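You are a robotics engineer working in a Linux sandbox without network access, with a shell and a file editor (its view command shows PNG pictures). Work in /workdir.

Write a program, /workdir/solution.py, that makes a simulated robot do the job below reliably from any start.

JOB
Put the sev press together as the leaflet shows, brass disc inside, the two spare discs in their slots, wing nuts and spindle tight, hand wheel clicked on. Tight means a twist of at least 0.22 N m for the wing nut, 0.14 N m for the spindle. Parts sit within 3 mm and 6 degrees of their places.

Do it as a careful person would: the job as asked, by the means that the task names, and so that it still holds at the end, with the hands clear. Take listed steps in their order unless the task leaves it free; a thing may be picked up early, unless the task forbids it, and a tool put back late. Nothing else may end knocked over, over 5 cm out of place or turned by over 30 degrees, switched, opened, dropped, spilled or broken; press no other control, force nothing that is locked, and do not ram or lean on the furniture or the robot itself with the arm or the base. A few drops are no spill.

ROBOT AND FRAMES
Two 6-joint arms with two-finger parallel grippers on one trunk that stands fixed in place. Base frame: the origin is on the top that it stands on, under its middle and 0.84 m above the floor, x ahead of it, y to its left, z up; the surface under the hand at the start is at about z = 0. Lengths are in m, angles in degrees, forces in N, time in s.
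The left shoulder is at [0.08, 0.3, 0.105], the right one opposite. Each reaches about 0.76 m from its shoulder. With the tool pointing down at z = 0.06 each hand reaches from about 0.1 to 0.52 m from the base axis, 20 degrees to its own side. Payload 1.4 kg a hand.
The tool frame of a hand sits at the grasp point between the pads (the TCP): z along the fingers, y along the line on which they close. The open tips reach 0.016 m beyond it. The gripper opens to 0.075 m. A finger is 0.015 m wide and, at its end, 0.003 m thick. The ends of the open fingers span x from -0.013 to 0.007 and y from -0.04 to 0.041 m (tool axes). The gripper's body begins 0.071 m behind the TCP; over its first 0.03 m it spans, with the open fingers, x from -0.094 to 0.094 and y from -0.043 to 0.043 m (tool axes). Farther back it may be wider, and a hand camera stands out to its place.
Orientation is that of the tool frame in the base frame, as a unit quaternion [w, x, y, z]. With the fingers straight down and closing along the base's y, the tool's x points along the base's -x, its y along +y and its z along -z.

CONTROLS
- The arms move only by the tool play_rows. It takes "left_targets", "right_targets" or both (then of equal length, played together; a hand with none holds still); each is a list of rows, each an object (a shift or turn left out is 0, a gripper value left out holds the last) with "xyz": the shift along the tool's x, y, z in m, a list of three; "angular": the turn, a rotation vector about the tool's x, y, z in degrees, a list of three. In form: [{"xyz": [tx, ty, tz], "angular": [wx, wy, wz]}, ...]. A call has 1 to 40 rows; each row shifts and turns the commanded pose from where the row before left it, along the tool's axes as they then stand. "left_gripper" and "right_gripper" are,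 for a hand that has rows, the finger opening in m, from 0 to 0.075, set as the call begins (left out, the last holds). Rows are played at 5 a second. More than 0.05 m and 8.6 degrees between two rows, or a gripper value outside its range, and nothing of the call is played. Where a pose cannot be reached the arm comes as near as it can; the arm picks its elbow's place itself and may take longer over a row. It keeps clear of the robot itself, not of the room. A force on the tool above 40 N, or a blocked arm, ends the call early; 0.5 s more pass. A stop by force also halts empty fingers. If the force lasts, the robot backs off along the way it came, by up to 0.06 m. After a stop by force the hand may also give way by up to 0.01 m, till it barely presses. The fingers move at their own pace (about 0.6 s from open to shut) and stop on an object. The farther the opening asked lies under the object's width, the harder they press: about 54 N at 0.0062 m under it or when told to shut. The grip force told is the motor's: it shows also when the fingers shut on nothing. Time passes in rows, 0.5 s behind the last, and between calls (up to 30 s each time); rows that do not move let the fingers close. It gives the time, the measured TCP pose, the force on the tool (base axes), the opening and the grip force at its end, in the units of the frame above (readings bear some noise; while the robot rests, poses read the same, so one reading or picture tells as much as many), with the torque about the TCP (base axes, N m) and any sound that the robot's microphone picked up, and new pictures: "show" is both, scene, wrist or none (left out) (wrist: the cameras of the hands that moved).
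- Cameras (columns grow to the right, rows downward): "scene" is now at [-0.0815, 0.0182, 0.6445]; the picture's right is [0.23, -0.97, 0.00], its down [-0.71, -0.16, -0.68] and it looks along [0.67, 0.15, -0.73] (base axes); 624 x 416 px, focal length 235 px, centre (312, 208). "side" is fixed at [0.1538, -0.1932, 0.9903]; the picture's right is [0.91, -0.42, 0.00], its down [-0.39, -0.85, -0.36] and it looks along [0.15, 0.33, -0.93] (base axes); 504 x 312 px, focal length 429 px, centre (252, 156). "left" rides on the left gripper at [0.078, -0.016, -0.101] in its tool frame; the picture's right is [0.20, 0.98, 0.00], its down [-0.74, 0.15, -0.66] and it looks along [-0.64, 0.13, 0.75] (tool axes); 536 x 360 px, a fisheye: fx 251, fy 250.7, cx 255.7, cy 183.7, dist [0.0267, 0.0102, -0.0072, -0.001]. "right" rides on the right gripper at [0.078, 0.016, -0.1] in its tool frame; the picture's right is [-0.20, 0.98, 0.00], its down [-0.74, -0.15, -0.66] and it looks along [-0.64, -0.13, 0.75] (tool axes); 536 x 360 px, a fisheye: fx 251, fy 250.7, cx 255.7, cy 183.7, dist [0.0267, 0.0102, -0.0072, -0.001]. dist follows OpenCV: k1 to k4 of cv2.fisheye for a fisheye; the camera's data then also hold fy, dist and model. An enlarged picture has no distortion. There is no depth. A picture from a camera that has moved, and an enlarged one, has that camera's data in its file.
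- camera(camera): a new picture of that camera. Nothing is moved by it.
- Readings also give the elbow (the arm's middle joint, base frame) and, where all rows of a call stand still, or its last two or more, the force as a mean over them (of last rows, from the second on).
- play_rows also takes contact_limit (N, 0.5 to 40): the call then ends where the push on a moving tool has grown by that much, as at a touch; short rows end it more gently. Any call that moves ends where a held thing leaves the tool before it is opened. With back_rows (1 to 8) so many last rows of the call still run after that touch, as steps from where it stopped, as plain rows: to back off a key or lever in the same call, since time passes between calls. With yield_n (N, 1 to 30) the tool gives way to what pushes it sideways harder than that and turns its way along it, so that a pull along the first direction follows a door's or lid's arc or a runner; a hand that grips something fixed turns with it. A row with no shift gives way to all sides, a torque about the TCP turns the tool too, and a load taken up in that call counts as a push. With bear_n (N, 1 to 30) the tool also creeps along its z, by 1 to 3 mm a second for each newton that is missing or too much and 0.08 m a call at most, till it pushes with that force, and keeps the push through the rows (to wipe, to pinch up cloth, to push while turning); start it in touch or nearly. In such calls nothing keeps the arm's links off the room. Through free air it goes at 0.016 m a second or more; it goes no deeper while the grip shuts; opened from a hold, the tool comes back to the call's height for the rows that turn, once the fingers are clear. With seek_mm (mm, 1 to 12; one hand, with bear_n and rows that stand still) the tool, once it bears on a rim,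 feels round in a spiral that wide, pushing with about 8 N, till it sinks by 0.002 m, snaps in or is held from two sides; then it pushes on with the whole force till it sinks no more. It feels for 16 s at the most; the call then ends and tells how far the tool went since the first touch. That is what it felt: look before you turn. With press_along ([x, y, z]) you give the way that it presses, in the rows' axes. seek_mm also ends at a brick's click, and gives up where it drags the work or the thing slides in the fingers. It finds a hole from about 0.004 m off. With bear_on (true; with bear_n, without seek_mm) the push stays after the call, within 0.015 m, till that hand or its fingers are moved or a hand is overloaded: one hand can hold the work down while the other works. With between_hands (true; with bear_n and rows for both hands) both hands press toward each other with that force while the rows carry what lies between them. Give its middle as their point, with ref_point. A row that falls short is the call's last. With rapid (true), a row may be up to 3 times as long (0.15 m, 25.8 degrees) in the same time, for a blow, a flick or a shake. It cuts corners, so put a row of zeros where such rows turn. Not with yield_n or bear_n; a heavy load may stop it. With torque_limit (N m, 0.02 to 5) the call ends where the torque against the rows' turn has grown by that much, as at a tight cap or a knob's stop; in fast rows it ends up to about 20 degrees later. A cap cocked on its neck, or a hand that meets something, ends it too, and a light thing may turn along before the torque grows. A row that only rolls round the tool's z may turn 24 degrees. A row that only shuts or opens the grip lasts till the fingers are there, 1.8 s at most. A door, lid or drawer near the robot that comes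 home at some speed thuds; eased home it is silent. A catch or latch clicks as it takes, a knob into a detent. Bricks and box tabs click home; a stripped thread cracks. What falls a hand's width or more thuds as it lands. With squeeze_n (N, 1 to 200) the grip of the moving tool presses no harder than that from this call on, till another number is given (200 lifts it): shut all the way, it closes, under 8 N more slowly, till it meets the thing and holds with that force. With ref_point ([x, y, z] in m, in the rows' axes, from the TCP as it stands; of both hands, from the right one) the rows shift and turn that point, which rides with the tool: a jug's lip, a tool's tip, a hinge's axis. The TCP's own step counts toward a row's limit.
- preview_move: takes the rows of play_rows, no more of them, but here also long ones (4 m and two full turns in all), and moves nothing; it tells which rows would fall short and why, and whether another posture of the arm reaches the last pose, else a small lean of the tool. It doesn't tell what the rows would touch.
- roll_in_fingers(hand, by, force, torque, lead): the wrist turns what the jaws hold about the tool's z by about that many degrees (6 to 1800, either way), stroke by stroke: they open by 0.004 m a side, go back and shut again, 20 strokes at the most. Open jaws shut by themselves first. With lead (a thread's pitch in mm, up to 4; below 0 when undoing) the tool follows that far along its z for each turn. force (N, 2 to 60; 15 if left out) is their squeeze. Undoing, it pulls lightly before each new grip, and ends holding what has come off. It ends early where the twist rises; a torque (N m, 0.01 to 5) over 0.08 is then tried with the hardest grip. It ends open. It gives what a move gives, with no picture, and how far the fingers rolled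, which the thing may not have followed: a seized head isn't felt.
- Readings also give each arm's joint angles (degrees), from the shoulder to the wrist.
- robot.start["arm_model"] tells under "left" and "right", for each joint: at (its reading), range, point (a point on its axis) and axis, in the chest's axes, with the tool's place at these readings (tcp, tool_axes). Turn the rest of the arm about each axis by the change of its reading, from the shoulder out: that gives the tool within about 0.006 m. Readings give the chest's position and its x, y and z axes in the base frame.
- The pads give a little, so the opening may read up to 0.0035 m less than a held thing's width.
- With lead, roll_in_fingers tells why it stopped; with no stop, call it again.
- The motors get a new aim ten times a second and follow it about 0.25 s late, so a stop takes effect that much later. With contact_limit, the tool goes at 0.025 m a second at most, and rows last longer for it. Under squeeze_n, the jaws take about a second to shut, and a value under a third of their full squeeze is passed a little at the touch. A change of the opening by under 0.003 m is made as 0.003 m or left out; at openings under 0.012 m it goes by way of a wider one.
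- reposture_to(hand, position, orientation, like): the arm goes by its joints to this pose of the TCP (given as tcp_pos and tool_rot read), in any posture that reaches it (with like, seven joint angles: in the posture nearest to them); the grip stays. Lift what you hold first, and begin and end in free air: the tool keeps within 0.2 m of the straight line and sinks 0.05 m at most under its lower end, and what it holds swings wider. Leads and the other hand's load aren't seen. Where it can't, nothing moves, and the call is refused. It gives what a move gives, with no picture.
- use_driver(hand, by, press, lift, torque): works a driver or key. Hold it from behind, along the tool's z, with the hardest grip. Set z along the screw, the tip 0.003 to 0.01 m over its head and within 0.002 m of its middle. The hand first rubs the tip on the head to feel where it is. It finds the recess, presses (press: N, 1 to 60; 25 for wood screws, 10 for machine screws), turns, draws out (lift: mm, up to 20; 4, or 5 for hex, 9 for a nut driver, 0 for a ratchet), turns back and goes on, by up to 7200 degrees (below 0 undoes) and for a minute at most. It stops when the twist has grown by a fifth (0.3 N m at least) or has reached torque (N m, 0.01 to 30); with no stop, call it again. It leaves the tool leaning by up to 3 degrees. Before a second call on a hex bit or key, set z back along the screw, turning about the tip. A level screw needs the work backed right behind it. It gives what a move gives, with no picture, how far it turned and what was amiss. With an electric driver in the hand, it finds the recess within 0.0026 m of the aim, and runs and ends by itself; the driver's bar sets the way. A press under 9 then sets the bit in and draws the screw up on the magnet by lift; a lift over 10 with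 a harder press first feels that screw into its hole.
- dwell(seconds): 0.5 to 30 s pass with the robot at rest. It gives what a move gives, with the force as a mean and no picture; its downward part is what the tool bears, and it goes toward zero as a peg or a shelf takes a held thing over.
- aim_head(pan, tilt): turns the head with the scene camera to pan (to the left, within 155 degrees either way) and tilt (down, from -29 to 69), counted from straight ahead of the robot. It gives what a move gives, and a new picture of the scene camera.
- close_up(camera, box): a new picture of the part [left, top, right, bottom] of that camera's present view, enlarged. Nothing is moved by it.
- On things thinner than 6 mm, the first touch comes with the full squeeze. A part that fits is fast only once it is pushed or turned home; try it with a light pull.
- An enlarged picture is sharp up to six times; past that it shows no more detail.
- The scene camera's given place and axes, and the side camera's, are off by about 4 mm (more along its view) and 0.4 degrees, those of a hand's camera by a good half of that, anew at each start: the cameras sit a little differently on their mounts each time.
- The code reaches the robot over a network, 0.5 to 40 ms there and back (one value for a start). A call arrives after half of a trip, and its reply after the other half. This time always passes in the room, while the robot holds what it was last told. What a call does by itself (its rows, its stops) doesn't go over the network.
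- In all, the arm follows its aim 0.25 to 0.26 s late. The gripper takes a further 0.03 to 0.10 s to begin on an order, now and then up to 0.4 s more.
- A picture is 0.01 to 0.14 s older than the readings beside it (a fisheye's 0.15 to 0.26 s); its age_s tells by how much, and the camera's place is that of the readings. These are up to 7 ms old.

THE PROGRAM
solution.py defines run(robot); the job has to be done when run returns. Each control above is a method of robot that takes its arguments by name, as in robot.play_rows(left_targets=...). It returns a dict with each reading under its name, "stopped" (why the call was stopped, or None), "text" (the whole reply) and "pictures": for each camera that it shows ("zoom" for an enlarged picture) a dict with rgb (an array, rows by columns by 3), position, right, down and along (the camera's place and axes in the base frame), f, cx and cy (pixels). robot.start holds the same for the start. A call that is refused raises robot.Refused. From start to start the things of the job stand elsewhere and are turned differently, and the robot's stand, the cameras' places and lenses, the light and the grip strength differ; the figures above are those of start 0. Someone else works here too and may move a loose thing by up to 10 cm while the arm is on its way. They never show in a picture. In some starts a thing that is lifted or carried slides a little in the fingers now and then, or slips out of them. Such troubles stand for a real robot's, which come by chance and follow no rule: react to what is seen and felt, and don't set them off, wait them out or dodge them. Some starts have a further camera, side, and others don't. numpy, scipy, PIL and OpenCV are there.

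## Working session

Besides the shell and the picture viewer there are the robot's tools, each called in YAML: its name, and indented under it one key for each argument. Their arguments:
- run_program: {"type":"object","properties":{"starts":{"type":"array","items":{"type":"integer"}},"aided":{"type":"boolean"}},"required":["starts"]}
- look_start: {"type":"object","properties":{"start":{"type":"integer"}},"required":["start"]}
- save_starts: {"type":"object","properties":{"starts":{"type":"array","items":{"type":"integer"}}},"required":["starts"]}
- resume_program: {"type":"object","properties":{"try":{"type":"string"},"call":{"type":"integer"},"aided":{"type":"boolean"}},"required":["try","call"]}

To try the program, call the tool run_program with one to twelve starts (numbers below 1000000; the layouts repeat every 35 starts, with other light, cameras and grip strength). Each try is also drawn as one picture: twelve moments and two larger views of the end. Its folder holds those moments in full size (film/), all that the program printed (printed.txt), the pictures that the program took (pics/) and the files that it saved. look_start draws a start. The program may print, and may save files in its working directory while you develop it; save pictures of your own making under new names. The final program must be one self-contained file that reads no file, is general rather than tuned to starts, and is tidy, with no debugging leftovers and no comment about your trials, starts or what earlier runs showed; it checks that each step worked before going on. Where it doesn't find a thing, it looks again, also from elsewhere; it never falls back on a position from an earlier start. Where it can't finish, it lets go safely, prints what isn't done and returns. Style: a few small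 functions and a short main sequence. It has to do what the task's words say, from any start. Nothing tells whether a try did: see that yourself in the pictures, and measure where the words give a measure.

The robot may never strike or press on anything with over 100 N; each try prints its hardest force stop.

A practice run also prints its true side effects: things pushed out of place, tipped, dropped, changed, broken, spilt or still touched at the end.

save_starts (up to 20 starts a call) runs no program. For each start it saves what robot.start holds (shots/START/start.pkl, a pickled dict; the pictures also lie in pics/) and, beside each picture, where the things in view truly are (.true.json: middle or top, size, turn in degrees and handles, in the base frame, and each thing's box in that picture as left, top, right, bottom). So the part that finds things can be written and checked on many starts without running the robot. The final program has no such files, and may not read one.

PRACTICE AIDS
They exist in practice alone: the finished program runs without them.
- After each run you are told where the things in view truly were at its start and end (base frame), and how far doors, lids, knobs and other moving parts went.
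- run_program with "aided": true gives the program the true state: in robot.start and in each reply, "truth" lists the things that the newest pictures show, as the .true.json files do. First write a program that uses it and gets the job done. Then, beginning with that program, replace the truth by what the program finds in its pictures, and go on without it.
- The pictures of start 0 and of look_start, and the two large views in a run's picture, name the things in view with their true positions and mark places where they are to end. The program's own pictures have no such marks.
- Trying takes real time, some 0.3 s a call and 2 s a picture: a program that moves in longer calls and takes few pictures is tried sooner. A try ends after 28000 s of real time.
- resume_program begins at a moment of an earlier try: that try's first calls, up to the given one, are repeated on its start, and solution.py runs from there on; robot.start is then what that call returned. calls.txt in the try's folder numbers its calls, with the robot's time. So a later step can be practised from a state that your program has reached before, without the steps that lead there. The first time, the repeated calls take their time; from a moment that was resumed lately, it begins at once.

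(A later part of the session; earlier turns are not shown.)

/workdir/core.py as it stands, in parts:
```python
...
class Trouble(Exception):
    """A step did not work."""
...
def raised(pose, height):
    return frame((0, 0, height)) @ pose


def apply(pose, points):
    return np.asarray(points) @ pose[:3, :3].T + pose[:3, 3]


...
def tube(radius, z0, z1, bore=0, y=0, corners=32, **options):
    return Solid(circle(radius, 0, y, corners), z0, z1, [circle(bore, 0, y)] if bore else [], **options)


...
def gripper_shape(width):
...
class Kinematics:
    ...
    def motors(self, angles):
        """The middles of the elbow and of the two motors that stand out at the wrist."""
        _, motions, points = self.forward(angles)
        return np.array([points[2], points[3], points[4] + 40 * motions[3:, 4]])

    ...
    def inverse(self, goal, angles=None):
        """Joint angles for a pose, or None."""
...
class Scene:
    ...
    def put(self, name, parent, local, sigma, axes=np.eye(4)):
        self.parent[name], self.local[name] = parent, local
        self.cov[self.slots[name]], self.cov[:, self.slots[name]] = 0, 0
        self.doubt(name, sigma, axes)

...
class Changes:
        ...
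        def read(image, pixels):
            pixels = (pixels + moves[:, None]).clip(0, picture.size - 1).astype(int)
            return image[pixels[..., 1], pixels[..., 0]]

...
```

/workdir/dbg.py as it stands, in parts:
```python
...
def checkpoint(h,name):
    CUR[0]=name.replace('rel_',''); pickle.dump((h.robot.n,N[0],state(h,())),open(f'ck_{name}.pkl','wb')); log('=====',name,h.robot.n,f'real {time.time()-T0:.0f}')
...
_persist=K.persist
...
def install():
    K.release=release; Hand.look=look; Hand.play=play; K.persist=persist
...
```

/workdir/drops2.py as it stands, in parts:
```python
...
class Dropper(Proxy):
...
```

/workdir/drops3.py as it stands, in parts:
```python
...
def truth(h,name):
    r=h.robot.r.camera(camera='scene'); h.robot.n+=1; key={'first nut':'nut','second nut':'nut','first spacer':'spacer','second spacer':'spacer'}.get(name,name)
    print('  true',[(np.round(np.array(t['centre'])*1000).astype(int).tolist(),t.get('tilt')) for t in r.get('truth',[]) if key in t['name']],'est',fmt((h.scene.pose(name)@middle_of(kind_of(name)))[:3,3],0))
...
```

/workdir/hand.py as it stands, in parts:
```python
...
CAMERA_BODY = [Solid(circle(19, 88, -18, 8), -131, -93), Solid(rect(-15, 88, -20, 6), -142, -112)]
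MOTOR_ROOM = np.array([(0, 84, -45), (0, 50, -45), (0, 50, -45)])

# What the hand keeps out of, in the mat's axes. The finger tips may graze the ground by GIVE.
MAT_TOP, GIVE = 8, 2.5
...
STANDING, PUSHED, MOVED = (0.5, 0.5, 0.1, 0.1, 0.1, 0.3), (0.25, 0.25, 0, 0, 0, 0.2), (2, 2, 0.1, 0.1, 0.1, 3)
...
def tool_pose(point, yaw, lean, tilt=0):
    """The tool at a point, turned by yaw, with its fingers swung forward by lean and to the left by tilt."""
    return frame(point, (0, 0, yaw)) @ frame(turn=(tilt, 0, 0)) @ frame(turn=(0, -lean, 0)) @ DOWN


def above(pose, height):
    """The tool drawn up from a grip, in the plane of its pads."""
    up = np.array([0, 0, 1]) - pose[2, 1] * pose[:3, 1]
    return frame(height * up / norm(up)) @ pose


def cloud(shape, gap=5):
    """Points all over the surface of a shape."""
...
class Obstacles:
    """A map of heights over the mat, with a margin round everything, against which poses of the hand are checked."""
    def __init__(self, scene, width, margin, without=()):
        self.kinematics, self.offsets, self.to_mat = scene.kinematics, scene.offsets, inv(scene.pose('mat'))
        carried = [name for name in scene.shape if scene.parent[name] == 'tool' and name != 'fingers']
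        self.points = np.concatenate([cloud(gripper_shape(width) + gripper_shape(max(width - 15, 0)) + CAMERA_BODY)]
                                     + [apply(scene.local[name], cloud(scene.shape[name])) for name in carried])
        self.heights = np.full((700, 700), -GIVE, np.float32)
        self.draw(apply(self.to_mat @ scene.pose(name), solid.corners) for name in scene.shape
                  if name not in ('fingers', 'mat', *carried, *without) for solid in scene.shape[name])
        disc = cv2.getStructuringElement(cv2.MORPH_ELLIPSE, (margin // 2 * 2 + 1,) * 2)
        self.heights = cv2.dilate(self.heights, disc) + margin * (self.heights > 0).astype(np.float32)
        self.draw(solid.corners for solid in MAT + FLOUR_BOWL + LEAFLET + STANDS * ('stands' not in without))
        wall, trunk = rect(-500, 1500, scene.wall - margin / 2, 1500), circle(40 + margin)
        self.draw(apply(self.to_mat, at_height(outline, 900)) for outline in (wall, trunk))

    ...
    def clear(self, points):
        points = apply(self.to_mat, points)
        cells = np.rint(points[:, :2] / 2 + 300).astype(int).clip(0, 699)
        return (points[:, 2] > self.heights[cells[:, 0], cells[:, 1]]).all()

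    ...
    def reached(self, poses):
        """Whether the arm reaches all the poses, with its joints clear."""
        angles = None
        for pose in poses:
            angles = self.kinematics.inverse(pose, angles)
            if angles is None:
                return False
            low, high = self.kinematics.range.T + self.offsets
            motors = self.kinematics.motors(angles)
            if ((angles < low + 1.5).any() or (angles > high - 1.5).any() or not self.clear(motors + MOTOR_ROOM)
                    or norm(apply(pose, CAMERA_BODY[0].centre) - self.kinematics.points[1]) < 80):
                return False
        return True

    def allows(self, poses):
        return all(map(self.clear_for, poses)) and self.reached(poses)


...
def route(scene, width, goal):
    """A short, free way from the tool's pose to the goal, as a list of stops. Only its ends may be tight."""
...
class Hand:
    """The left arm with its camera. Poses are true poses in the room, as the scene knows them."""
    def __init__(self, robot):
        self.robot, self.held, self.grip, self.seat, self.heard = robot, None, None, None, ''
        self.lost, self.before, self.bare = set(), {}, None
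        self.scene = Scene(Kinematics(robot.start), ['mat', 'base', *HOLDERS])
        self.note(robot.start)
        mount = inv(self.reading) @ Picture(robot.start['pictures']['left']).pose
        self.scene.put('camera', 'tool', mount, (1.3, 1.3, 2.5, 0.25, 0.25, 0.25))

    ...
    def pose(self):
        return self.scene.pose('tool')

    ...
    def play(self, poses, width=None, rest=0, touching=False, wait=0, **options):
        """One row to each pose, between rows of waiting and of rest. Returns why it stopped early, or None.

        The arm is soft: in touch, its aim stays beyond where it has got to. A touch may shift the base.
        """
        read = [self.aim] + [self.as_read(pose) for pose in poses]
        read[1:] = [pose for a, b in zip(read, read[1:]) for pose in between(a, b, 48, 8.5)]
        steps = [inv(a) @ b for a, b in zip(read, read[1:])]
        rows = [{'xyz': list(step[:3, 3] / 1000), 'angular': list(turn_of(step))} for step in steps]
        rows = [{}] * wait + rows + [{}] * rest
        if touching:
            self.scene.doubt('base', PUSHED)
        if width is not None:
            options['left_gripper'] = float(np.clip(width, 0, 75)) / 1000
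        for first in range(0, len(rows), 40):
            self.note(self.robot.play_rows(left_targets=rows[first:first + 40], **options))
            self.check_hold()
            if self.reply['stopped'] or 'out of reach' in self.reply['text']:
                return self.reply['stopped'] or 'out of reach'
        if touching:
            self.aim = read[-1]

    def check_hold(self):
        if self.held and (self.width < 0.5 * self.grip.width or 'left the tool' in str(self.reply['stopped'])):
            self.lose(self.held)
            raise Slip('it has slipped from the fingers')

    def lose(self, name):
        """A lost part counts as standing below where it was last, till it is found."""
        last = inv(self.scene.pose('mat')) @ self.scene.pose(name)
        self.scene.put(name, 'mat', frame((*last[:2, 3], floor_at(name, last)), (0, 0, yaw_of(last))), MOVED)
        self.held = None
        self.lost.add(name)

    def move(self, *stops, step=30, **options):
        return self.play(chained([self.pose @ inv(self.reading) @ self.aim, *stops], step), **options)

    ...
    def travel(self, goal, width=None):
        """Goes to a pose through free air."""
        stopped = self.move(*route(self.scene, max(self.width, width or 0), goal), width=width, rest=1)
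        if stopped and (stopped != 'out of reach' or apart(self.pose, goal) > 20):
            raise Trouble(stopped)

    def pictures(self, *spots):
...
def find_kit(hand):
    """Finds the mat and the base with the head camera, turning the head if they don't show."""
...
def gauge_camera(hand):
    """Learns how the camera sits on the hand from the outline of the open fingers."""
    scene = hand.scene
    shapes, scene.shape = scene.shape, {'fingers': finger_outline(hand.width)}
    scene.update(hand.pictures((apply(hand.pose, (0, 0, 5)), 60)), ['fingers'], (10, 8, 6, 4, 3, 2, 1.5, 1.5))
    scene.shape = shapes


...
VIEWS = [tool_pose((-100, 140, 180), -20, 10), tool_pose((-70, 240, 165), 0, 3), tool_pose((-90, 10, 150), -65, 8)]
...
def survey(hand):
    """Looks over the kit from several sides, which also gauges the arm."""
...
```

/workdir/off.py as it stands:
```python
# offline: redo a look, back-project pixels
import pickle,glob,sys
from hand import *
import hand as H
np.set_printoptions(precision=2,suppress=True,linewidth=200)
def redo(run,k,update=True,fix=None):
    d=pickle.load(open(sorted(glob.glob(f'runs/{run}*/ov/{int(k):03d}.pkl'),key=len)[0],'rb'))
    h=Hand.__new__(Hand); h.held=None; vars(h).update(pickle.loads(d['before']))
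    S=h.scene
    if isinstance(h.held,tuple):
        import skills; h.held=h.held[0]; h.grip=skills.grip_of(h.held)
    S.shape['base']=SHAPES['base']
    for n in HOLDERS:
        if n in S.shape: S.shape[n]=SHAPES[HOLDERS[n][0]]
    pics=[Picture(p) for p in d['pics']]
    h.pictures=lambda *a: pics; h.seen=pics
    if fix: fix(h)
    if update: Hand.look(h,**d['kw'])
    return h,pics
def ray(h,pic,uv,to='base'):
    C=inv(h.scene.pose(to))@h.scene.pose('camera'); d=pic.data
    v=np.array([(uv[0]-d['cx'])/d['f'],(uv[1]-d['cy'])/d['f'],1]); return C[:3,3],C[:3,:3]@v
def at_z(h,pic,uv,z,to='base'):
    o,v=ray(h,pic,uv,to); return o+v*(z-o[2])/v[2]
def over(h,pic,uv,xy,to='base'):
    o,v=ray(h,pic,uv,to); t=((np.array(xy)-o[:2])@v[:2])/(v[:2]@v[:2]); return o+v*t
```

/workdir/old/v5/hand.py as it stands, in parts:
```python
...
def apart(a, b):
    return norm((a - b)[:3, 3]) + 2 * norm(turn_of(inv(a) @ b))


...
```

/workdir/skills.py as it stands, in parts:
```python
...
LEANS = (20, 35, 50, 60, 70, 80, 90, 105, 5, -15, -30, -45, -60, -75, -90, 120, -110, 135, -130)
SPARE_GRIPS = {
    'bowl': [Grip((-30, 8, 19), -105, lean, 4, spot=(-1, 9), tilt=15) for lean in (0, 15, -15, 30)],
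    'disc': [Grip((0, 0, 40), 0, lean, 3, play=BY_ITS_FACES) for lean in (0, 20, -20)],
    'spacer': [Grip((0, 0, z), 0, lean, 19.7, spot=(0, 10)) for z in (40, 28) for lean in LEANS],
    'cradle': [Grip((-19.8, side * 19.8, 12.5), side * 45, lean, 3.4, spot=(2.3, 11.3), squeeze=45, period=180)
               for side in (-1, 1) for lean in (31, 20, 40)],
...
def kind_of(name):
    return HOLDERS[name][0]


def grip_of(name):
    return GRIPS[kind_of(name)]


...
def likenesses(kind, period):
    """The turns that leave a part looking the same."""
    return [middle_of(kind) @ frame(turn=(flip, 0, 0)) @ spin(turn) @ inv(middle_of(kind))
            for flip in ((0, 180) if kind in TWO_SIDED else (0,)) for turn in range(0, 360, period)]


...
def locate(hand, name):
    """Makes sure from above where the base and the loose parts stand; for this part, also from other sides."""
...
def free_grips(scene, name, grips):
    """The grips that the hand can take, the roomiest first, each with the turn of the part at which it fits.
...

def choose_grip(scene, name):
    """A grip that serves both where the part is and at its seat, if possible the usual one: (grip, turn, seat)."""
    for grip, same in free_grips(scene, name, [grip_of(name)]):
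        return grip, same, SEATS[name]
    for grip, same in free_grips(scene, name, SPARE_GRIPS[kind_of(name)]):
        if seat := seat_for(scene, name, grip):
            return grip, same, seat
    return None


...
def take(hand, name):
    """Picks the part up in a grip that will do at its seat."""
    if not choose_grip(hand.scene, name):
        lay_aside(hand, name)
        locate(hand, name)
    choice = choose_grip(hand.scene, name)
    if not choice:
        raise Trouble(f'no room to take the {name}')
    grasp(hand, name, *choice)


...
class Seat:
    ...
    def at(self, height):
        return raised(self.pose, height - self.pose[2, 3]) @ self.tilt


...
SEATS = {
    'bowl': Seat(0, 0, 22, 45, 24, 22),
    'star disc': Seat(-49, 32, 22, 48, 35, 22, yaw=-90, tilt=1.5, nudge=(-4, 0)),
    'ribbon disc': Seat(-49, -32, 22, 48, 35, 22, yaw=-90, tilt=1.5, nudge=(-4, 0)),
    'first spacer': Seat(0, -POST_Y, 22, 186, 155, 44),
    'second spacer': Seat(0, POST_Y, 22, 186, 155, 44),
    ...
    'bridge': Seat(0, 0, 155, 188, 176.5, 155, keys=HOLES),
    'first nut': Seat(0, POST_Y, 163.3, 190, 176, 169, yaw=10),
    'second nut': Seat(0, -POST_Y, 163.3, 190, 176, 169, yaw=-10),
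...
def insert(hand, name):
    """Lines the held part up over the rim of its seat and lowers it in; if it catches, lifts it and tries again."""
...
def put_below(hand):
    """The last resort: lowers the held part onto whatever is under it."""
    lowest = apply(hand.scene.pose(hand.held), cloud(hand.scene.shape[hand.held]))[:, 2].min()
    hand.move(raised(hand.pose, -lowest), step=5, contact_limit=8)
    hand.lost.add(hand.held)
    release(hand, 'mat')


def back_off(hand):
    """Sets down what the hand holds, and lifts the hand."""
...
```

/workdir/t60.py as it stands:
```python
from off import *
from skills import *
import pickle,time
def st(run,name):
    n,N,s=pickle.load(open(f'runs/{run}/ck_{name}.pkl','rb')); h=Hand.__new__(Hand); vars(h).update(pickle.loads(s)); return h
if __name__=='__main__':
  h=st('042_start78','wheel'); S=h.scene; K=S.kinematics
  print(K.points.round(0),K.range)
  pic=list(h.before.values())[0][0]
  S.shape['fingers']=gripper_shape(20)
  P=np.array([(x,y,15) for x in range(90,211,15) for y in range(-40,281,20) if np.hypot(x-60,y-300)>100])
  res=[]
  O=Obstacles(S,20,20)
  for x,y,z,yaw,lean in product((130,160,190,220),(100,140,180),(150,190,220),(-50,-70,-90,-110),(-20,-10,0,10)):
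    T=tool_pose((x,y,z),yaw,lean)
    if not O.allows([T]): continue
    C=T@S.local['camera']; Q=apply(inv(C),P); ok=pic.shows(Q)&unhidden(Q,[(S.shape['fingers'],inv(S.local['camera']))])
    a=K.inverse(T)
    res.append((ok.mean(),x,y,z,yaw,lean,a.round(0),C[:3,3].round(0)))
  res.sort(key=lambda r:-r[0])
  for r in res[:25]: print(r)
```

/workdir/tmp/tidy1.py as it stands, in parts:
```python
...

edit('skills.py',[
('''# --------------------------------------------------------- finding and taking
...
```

```bash
cd /workdir && awk '/^#3[2-6][0-9] /' runs/043_start2/trace.txt | cut -c1-250 | sed -n '1,30p'; python - <<'E'
from off import *
from skills import *
import re
t=open('runs/043_start2/trace.txt').read()
for tag in ('#338 ','#345 '):
  k=re.findall(r'look (\d+)',t.split(tag)[0])[-1]; k2=re.findall(r'look (\d+)',t.split(tag)[1])[0]
  for k in (k,k2):
    h,p=redo('043_start2',k,update=False); S=h.scene; K=S.kinematics
    print(tag,k,S.angles.round(0),K.motors(S.angles+S.offsets).round(0).tolist(),'wall',S.wall, S.pose('tool')[:3,3])
E
```

```text
#320 t445 approach n1 tool [-122.5 -61.6 25.4 65.5 -153.4 7.9] miss [0.3 -0.2 1.2] w50.7/0 F[0.6 -0.6 2.9] Tz-0.04   
#321 t446 approach n1 tool [-122.1 -61.6 25.5 65.5 -153.4 8.1] miss [0.6 -0.3 1.5] w50.7/0 F[1.0 -1.7 4.5] Tz-0.02   
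#322 t446 approach n1 tool [-122.3 -62.1 25.2 65.5 -153.4 8.2] miss [0.3 -0.8 1.1] w50.7/0 F[3.0 0.6 5.9] Tz-0.04   
#323 t447 approach n1 tool [-121.9 -61.2 25.7 66.0 -153.1 9.4] miss [0.8 0.1 1.8] w50.7/0 F[3.3 -0.5 5.2] Tz-0.03   
#324 t448 approach n1 tool [-122.8 -62.0 25.5 65.6 -153.1 8.9] miss [-0.2 -0.6 1.3] w50.7/0 F[0.5 1.3 6.3] Tz-0.03   
#325 t450 grasp n0 tool [-125.2 -60.6 25.3 65.4 -153.2 8.2] miss  w33.8/28 F[1.5 0.4 5.3] Tz0.03   
#328 t452 bring n4 second nut [-136.6 -71.0 56.3 -114.2 44.3 -24.4] miss [-1.5 0.4 -10.4] w33.5/26 F[0.3 0.6 -1.4] Tz-0.02   
#329 t456 travel n20 second nut [0.8 -64.1 190.5 -0.0 0.4 -130.0] miss [0.5 -2.2 0.6] w33.5/27 F[0.4 0.2 0.5] Tz0.04   
#333 t478 travel n22 second nut [-120.8 -75.2 77.1 -109.9 42.8 -32.9] miss [12.0 -4.6 12.0] w33.5/26 F[0.8 -0.9 2.5] Tz-0.02   
#336 t479 approach n1 second nut [-120.3 -74.3 73.1 -109.4 42.1 -32.9] miss [11.0 -3.1 14.3] w33.5/27 F[-0.2 -2.7 6.6] Tz-0.02   
#337 t480 approach n1 second nut [-121.3 -74.4 70.4 -109.6 42.6 -31.9] miss [10.3 -3.2 12.8] w33.5/26 F[2.1 -2.6 8.7] Tz-0.01   
#338 t480 approach n1 second nut [-118.3 -74.4 72.7 -108.5 41.7 -34.1] miss [13.1 -3.7 16.7] w33.5/27 F[-0.1 0.3 1.0] Tz0.01 stopped in row 1 (left hand): the arm was blocked (forearm o  
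#339 t481 approach n1 second nut [-119.2 -75.7 73.4 -109.3 42.0 -33.5] miss [11.8 -4.7 16.1] w33.5/27 F[-2.1 -0.1 3.6] Tz0.0   
#340 t482 approach n1 second nut [-121.3 -75.7 70.7 -109.8 42.5 -31.7] miss [10.0 -4.4 12.9] w33.5/26 F[0.2 -1.4 7.0] Tz-0.01   
#341 t483 approach n1 second nut [-122.5 -74.7 70.4 -109.8 43.0 -32.3] miss [9.2 -3.3 13.7] w33.5/26 F[0.2 -1.9 10.7] Tz-0.02   
#342 t484 approach n1 second nut [-118.7 -74.3 72.3 -108.7 42.3 -34.0] miss [12.9 -3.7 16.3] w33.5/27 F[0.6 -0.5 0.3] Tz-0.01 stopped in row 1 (left hand): the arm was blocked (forearm o  
#343 t484 approach n1 second nut [-119.4 -75.2 71.3 -109.0 42.0 -33.5] miss [11.7 -4.3 22.7] w33.5/26 F[0.5 -0.9 5.4] Tz-0.05   
#344 t485 approach n1 second nut [-121.0 -74.5 66.9 -109.1 42.5 -32.9] miss [10.4 -3.5 18.7] w33.5/27 F[-0.4 -0.3 10.5] Tz-0.09   
#345 t486 approach n1 second nut [-118.9 -73.7 69.5 -107.9 41.8 -34.2] miss [12.5 -3.1 23.5] w33.5/27 F[-0.6 -0.7 0.6] Tz-0.03 stopped in row 1 (left hand): the arm was blocked (forearm o  
#346 t487 approach n1 second nut [-119.5 -75.2 69.7 -108.7 41.9 -33.3] miss [11.5 -4.4 22.3] w33.5/26 F[-1.1 -0.5 4.6] Tz-0.02   
#347 t487 approach n1 second nut [-122.2 -74.2 66.1 -108.9 43.0 -32.7] miss [9.4 -3.1 18.5] w33.5/27 F[-3.1 -0.8 8.8] Tz-0.01   
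#348 t488 approach n1 second nut [-120.8 -72.7 68.8 -107.7 42.6 -33.5] miss [11.1 -2.1 23.1] w33.5/26 F[-0.7 -0.2 0.8] Tz-0.03 stopped in row 1 (left hand): the arm was blocked (forearm o  
#349 t489 approach n1 second nut [-120.7 -73.4 68.2 -107.8 42.6 -33.6] miss [10.9 -2.9 21.4] w33.5/26 F[-0.2 0.4 -0.3] Tz-0.01 stopped in row 1 (left hand): the arm was blocked (forearm o  
#350 t490 approach n2 second nut [-119.0 -73.8 66.0 -107.7 41.9 -34.5] miss [12.4 -3.3 27.3] w33.5/27 F[-0.6 -1.0 6.2] Tz0.0   
#351 t491 approach n2 second nut [-120.4 -74.0 62.9 -108.4 42.2 -33.1] miss [10.8 -3.2 24.8] w33.5/27 F[-3.9 -1.3 10.9] Tz-0.04   
#352 t492 approach n1 second nut [-120.0 -72.3 65.4 -107.1 42.3 -34.1] miss [11.6 -1.9 29.1] w33.5/27 F[-0.9 0.4 0.3] Tz0.02 stopped in row 1 (left hand): the arm was blocked (forearm o  
#353 t493 approach n2 second nut [-119.7 -75.1 64.0 -108.2 42.2 -33.7] miss [11.5 -4.6 26.1] w33.5/26 F[-1.5 -0.7 6.3] Tz-0.02   
#354 t493 approach n1 second nut [-121.7 -74.8 62.5 -108.5 42.7 -33.0] miss [9.7 -3.8 25.1] w33.5/26 F[-3.0 -1.6 10.8] Tz-0.08   
#355 t494 approach n1 second nut [-122.5 -72.9 64.7 -107.3 43.0 -33.6] miss [9.4 -2.1 28.3] w33.5/26 F[-0.8 -0.8 1.7] Tz-0.03 stopped in row 1 (left hand): the arm was blocked (forearm o  
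#356 t495 approach n1 second nut [-121.3 -75.6 63.6 -108.4 42.7 -33.4] miss [10.2 -4.9 26.0] w33.5/27 F[-0.4 -1.1 7.0] Tz-0.04   
#338  63 [  16.   18.  104.   75.   59. -301.] [[157.0, 270.0, 356.0], [386.0, 200.0, 275.0], [443.0, 183.0, 185.0]] wall 550.8444560446912 [284.5  113.    85.64]
#338  64 [  -1.  -13.  103.   84.   86. -371.] [[19.0, 300.0, 362.0], [263.0, 302.0, 425.0], [354.0, 304.0, 366.0]] wall 550.8444560446912 [263.81 304.13 180.78]
#345  63 [  16.   18.  104.   75.   59. -301.] [[157.0, 270.0, 356.0], [386.0, 200.0, 275.0], [443.0, 183.0, 185.0]] wall 550.8444560446912 [284.5  113.    85.64]
#345  64 [  -1.  -13.  103.   84.   86. -371.] [[19.0, 300.0, 362.0], [263.0, 302.0, 425.0], [354.0, 304.0, 366.0]] wall 550.8444560446912 [263.81 304.13 180.78]
```

```bash
cd /workdir && python - <<'E'
h=open('hand.py').read(); s=open('skills.py').read()
def sub(t,a,b):
    assert t.count(a)==1,(a,t.count(a)); return t.replace(a,b)
h=sub(h,"""MOTOR_ROOM = np.array([(0, 84, -45), (0, 50, -45), (0, 50, -45)])
""","""MOTOR, MOTOR_ROOM = [tube(28, -28, -20)], np.array([(0, 84, -45), (0, 50, -45), (0, 50, -45)])
""")
h=sub(h,"""        self.heights = np.full((700, 700), -GIVE, np.float32)
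""","""        self.motor, self.heights = cloud(MOTOR, 8), np.full((700, 700), -GIVE, np.float32)
""")
h=sub(h,"""            if ((angles < low + 1.5).any() or (angles > high - 1.5).any() or not self.clear(motors + MOTOR_ROOM)
""","""            joints = np.concatenate([motors + MOTOR_ROOM, *(motors[1:, None] + self.motor)])
            if ((angles < low + 1.5).any() or (angles > high - 1.5).any() or not self.clear(joints)
""")
h=sub(h,"""            self.check_hold()
            if self.reply['stopped'] or""","""            self.check_hold()
            if self.reply['stopped'] and not touching:
                raise Trouble('the arm has met something')
            if self.reply['stopped'] or""")
h=sub(h,"""        stopped = self.move(*route(self.scene, max(self.width, width or 0), goal), width=width, rest=1)
        if stopped and (stopped != 'out of reach' or apart(self.pose, goal) > 20):
            raise Trouble(stopped)
""","""        short = self.move(*route(self.scene, max(self.width, width or 0), goal), width=width, rest=1)
        if short and apart(self.pose, goal) > 20:
            raise Trouble('out of reach')
""")
h=sub(h,"self.lost, self.before, self.bare = set(), {}, None","self.lost, self.before, self.bare, self.tried = set(), {}, None, []")
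s=sub(s,"step=5, contact_limit=8)","step=5, contact_limit=8, touching=True)")
s=sub(s,'''def choose_grip(scene, name):
    """A grip that serves both where the part is and at its seat, if possible the usual one: (grip, turn, seat)."""
''','''def choose_grip(scene, name, tried=()):
    """A grip that serves both where the part is and at its seat: (grip, turn, seat).

    The usual one comes first, then the spare ones that were tried least.
    """
''')
s=sub(s,"""    for grip, same in free_grips(scene, name, SPARE_GRIPS[kind_of(name)]):
        if seat""","""    for grip, same in sorted(free_grips(scene, name, SPARE_GRIPS[kind_of(name)]), key=lambda g: tried.count(g[0])):
        if seat""")
s=sub(s,"""    choice = choose_grip(hand.scene, name)
    if not choice:
        raise Trouble(f'no room to take the {name}')
""","""    choice = choose_grip(hand.scene, name, hand.tried)
    if not choice:
        raise Trouble(f'no room to take the {name}')
    hand.tried.append(choice[0])
""")
open('hand.py','w').write(h); open('skills.py','w').write(s)
E
cat > t63.py <<'E'
# all usual routes, with and without the motor cloud
from t60 import *
import os,hand as H
def go(S,goal,w):
    way=route(S,w,goal); L=round(sum(map(apart,[S.pose('tool')]+way,way)))
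    S.angles=S.kinematics.inverse(goal@inv(S.local['tool']),S.angles)-S.offsets; S.shape['fingers']=gripper_shape(w); return L
def plan(h,name):
    S=deepcopy(h.scene); out=[]
    try:
        out.append(go(S,S.pose('mat')@VIEWS[0],40))
        c=choose_grip(S,name)
        if not c: return 'no grip'
        g,same,seat=c
        if g is not grip_of(name): return 'spare'
        T=S.pose(name)@same@g.tool
        out.append(go(S,above(T,45),g.opening))
        S.put(name,'tool',inv(g.tool),STANDING); S.angles=S.kinematics.inverse(raised(T,45),S.angles)-S.offsets
        out.append(go(S,S.pose('base')@seat.at(seat.clear)@g.tool,g.width))
    except Trouble as t: out.append(str(t))
    return out
M=H.MOTOR
for d in sys.argv[1:]:
    for name in SEATS:
        if not os.path.exists(f'runs/{d}/ck_{name}.pkl'): continue
        h=st(d,name); H.MOTOR=M; a=plan(h,name); H.MOTOR=[tube(1,0,1)]; b=plan(h,name)
        if a!=b or not all(isinstance(x,int) for x in a): print(d,name,a,b)
    print(d,'ok',flush=True)
E
(timeout 560 python t63.py 040_start48 040_start54 042_start70 042_start71 042_start72 042_start73 > tmp/a.txt &  timeout 560 python t63.py 040_start50 040_start53 042_start74 042_start77 042_start79 042_start80 > tmp/b.txt; wait); cat tmp/a.txt tmp/b.txt
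```

```text
040_start48 ok
040_start54 ok
042_start70 ok
042_start71 ok
042_start72 ok
042_start73 ok
040_start50 ok
040_start53 ok
042_start74 ok
042_start77 ok
042_start79 ok
042_start80 ok
```

```bash
cd /workdir && cat > t64.py <<'E'
from t60 import *
import re
h,p=redo('043_start2',44,update=False); S=h.scene
G=list(free_grips(S,'second nut',SPARE_GRIPS['nut'])); print('start2',[(SPARE_GRIPS['nut'].index(g)//19,LEANS[SPARE_GRIPS['nut'].index(g)%19]) for g,_ in G])
def why(S,name,kind):
    part=S.pose(name); O=Obstacles(S,50.4,0,[name])
    for i,g in enumerate(SPARE_GRIPS[kind]):
        for same in likenesses(kind,g.period):
            T=part@same@g.tool
            if abs(T[2,1])<.4 and T[2,2]<-.5:
                P=apply(O.to_mat,apply(T,O.points)); c=np.rint(P[:,:2]/2+300).astype(int); d=P[:,2]-O.heights[c[:,0],c[:,1]]; k=d.argmin()
                print(i//19,LEANS[i%19],'tool z',T[:3,2].round(2),'x',T[:3,0].round(2),'worst',d[k].round(1),O.points[k].round(0),P[k].round(0),'reach',O.reached([T]),O.reached([above(T,45)]), S.kinematics.inverse(T) is not None and S.kinematics.inverse(T).round(0))
h=st('043_start6','second nut'); S=h.scene; print(S.local['first nut'].round(2)); why(S,'first nut','nut')
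E
python t64.py
```

```text
start2 [(1, -110), (1, 135)]
[[  -0.64    0.22    0.73 -126.31]
 [   0.7    -0.22    0.68  -16.78]
 [   0.31    0.95   -0.02   15.73]
 [   0.      0.      0.      1.  ]]
1 35 tool z [-0.72 -0.44 -0.53] x [-0.23 -0.57  0.79] worst -198.1 [-94. -38. -82.] [ -2.  59. -23.] reach False False [  6.  46. 100.  86.  59.  44.]
1 50 tool z [-0.64 -0.27 -0.72] x [-0.41 -0.67  0.62] worst -162.5 [-94. -29. -82.] [ 1. 60. 13.] reach True False [ 11.  36. 103.  80.  67.  53.]
1 60 tool z [-0.56 -0.15 -0.81] x [-0.52 -0.7   0.49] worst -137.9 [-94. -19. -82.] [-3. 59. 38.] reach True True [ 14.  31. 105.  76.  73.  58.]
1 70 tool z [-0.46 -0.03 -0.89] x [-0.61 -0.72  0.34] worst -24.1 [ -70.   17. -166.] [ -3.  60. 151.] reach True True [ 19.  26. 107.  73.  80.  63.]
1 80 tool z [-0.35  0.1  -0.93] x [-0.68 -0.71  0.18] worst -5.8 [-39. -38. -26.] [-52.  -9.  29.] reach True True [ 23.  21. 109.  71.  87.  68.]
1 90 tool z [-0.23  0.22 -0.95] x [-0.73 -0.69  0.02] worst -4.0 [ -5. -28.  14.] [-95. -21.   2.] reach False True [ 29.  18. 110.  70.  95.  73.]
1 105 tool z [-0.03  0.39 -0.92] x [-0.76 -0.61 -0.23] worst -5.2 [  7. -28.  14.] [-103.  -28.    0.] reach True True [ 37.  15. 112.  68. 107.  81.]
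1 -45 tool z [-0.67 -0.33 -0.66] x [ 0.35  0.64 -0.68] worst -109.4 [  54.    6. -125.] [-3. 65. 66.] reach False False [  20.   28.  104.   86.   57. -120.]
1 -60 tool z [-0.56 -0.15 -0.81] x [ 0.52  0.7  -0.49] worst -103.4 [  83.    6. -112.] [-1. 64. 72.] reach False False [  28.   21.  108.   79.   66. -110.]
1 -75 tool z [-0.41  0.03 -0.91] x [ 0.64  0.72 -0.26] worst -64.8 [  98.   -4. -122.] [ -3.  59. 111.] reach False True [  37.   17.  111.   73.   78. -100.]
1 -90 tool z [-0.23  0.22 -0.95] x [ 0.73  0.69 -0.02] worst -4.0 [ 7. 28. 14.] [-95. -21.   2.] reach True True [ 46.  15. 114.  69.  89. -91.]
1 120 tool z [ 0.17  0.53 -0.83] x [-0.74 -0.49 -0.46] worst -14.5 [ 101.  -31. -131.] [-195. -152.   76.] reach True True [ 46.  15. 114.  69. 119.  89.]
1 -110 tool z [ 0.04  0.44 -0.9 ] x [0.76 0.57 0.31] worst -7.9 [  7. -28.  14.] [-129.   18.   21.] reach True True [ 57.  18. 117.  67. 106. -80.]
1 135 tool z [ 0.35  0.64 -0.68] x [-0.67 -0.33 -0.66] worst -6.6 [  7. -28.  14.] [-101.  -25.   -1.] reach True True [ 55.  18. 115.  72. 131. 100.]
1 -130 tool z [ 0.29  0.61 -0.74] x [0.7  0.39 0.6 ] worst -22.1 [-44.  38. -30.] [-135.  -75.    6.] reach False False [ 66.  25. 118.  67. 121. -68.]
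2 35 tool z [-0.6  -0.57 -0.56] x [-0.41 -0.38  0.83] worst -187.1 [-94. -24. -82.] [ -5.  63. -12.] reach False True [  4.  41. 107.  77.  52.  31.]
2 50 tool z [-0.47 -0.46 -0.76] x [-0.55 -0.51  0.65] worst -156.4 [-94. -29. -78.] [-2. 59. 19.] reach False True [  7.  28. 114.  67.  59.  42.]
2 60 tool z [-0.37 -0.36 -0.86] x [-0.63 -0.59  0.51] worst -130.0 [-94. -29. -82.] [-3. 59. 46.] reach True True [ 10.  20. 118.  62.  65.  49.]
2 70 tool z [-0.25 -0.25 -0.93] x [-0.68 -0.64  0.36] worst -15.6 [-10.  28.   7.] [-127.   20.   14.] reach True True [ 14.  13. 121.  57.  72.  55.]
2 80 tool z [-0.13 -0.14 -0.98] x [-0.71 -0.67  0.19] worst -13.8 [-10.  28.   7.] [-127.   20.   15.] reach True True [ 19.   6. 125.  54.  80.  62.]
2 90 tool z [-0.   -0.02 -1.  ] x [-0.73 -0.69  0.02] worst -11.9 [-10.  28.   7.] [-127.   20.   17.] reach True True [ 25.   1. 127.  51.  89.  68.]
2 105 tool z [ 0.19  0.16 -0.97] x [-0.7  -0.67 -0.24] worst -9.2 [-10.  28.   7.] [-128.   20.   20.] reach True True [ 35.  -3. 130.  50. 104.  78.]
2 -45 tool z [-0.52 -0.5  -0.7 ] x [ 0.51  0.47 -0.72] worst -14.2 [  7. -28.   3.] [-128.   19.   15.] reach False False [  16.   15.  118.   74.   52. -131.]
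2 -60 tool z [-0.37 -0.36 -0.86] x [ 0.63  0.59 -0.51] worst -12.0 [  7. -28.   3.] [-129.   19.   17.] reach False False [  24.    5.  124.   64.   61. -116.]
2 -75 tool z [-0.19 -0.2  -0.96] x [ 0.7   0.66 -0.27] worst -6.1 [  7. -30.  -1.] [-130.   21.   23.] reach True True [  34.   -1.  128.   56.   74. -103.]
2 -90 tool z [-0.   -0.02 -1.  ] x [ 0.73  0.69 -0.02] worst -4.1 [  7. -30.  -1.] [-132.   19.   25.] reach True True [ 45.  -3. 131.  51.  89. -91.]
2 120 tool z [ 0.36  0.33 -0.87] x [-0.63 -0.6  -0.49] worst -15.7 [-5. 28. 14.] [-129.   19.   13.] reach True True [ 46.  -3. 131.  51. 119.  90.]
2 -110 tool z [ 0.25  0.22 -0.94] x [0.68 0.65 0.33] worst 2.4 [ -5. -28.  14.] [-138.   10.    8.] reach True True [ 59.   2. 132.  49. 109. -77.]
2 135 tool z [ 0.51  0.47 -0.72] x [-0.52 -0.5  -0.7 ] worst -13.8 [-5. 28. 14.] [-129.   19.   15.] reach True True [ 57.   3. 130.  56. 133. 104.]
2 -130 tool z [ 0.46  0.43 -0.78] x [0.56 0.54 0.63] worst -14.3 [  7. -28.  14.] [-129.   19.   15.] reach False True [ 69.  15. 130.  52. 126. -62.]
```

```bash
cd /workdir && cat > drops4.py <<'E'
# practice only (aided): real sequence; the first nut is let fall on its side, later parts are let go on the way
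from drops3 import *
def lay(h,name,R):
    locate(h,name); take(h,name); h.move(raised(h.pose,45),step=12); S=h.scene
    for _ in range(50):
        goal=S.pose('mat')@tool_pose((R.uniform(-130,-70),R.uniform(-70,200),45),R.uniform(-70,40),-25)
        if not Obstacles(S,30,8).allows([goal]): continue
        try: h.travel(goal); break
        except Slip: return
        except Trouble: pass
    h.held=None; h.play([],width=30,rest=5); h.lose(name); h.move(raised(h.pose,40)); print('LAID',name)
def go(robot):
    install(); K.find_lost=find_lost; K.grasp=grasp; K.twist=twist
    seed=int(os.getcwd().split('start')[-1]); R=np.random.default_rng(seed)
    h=Hand(Dropper(robot)); find_kit(h); gauge_camera(h); survey(h)
    for name in list(SEATS)[3:-1]:
        if name in('brass disc','ring','piston'): continue
        checkpoint(h,name)
        try:
            if name=='first nut' or name=='second nut' and seed%2: lay(h,name,R)
            elif name in('second nut','spindle'): h.robot.armed=(h,R)
            dbg._persist(h,name,3)
        except Enough: print('OK',name)
        except (Trouble,robot.Refused) as t:
            print('FAILED',name); truth(h,name); back_off(h)
            if h.held or 'nut' not in name: return
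E
cat > solution.py <<'E'
import sys; sys.path.insert(0,'/workdir')
def run(robot):
    import drops4; drops4.go(robot)
E
python -c "import drops4"
```

```text
(no output)
```

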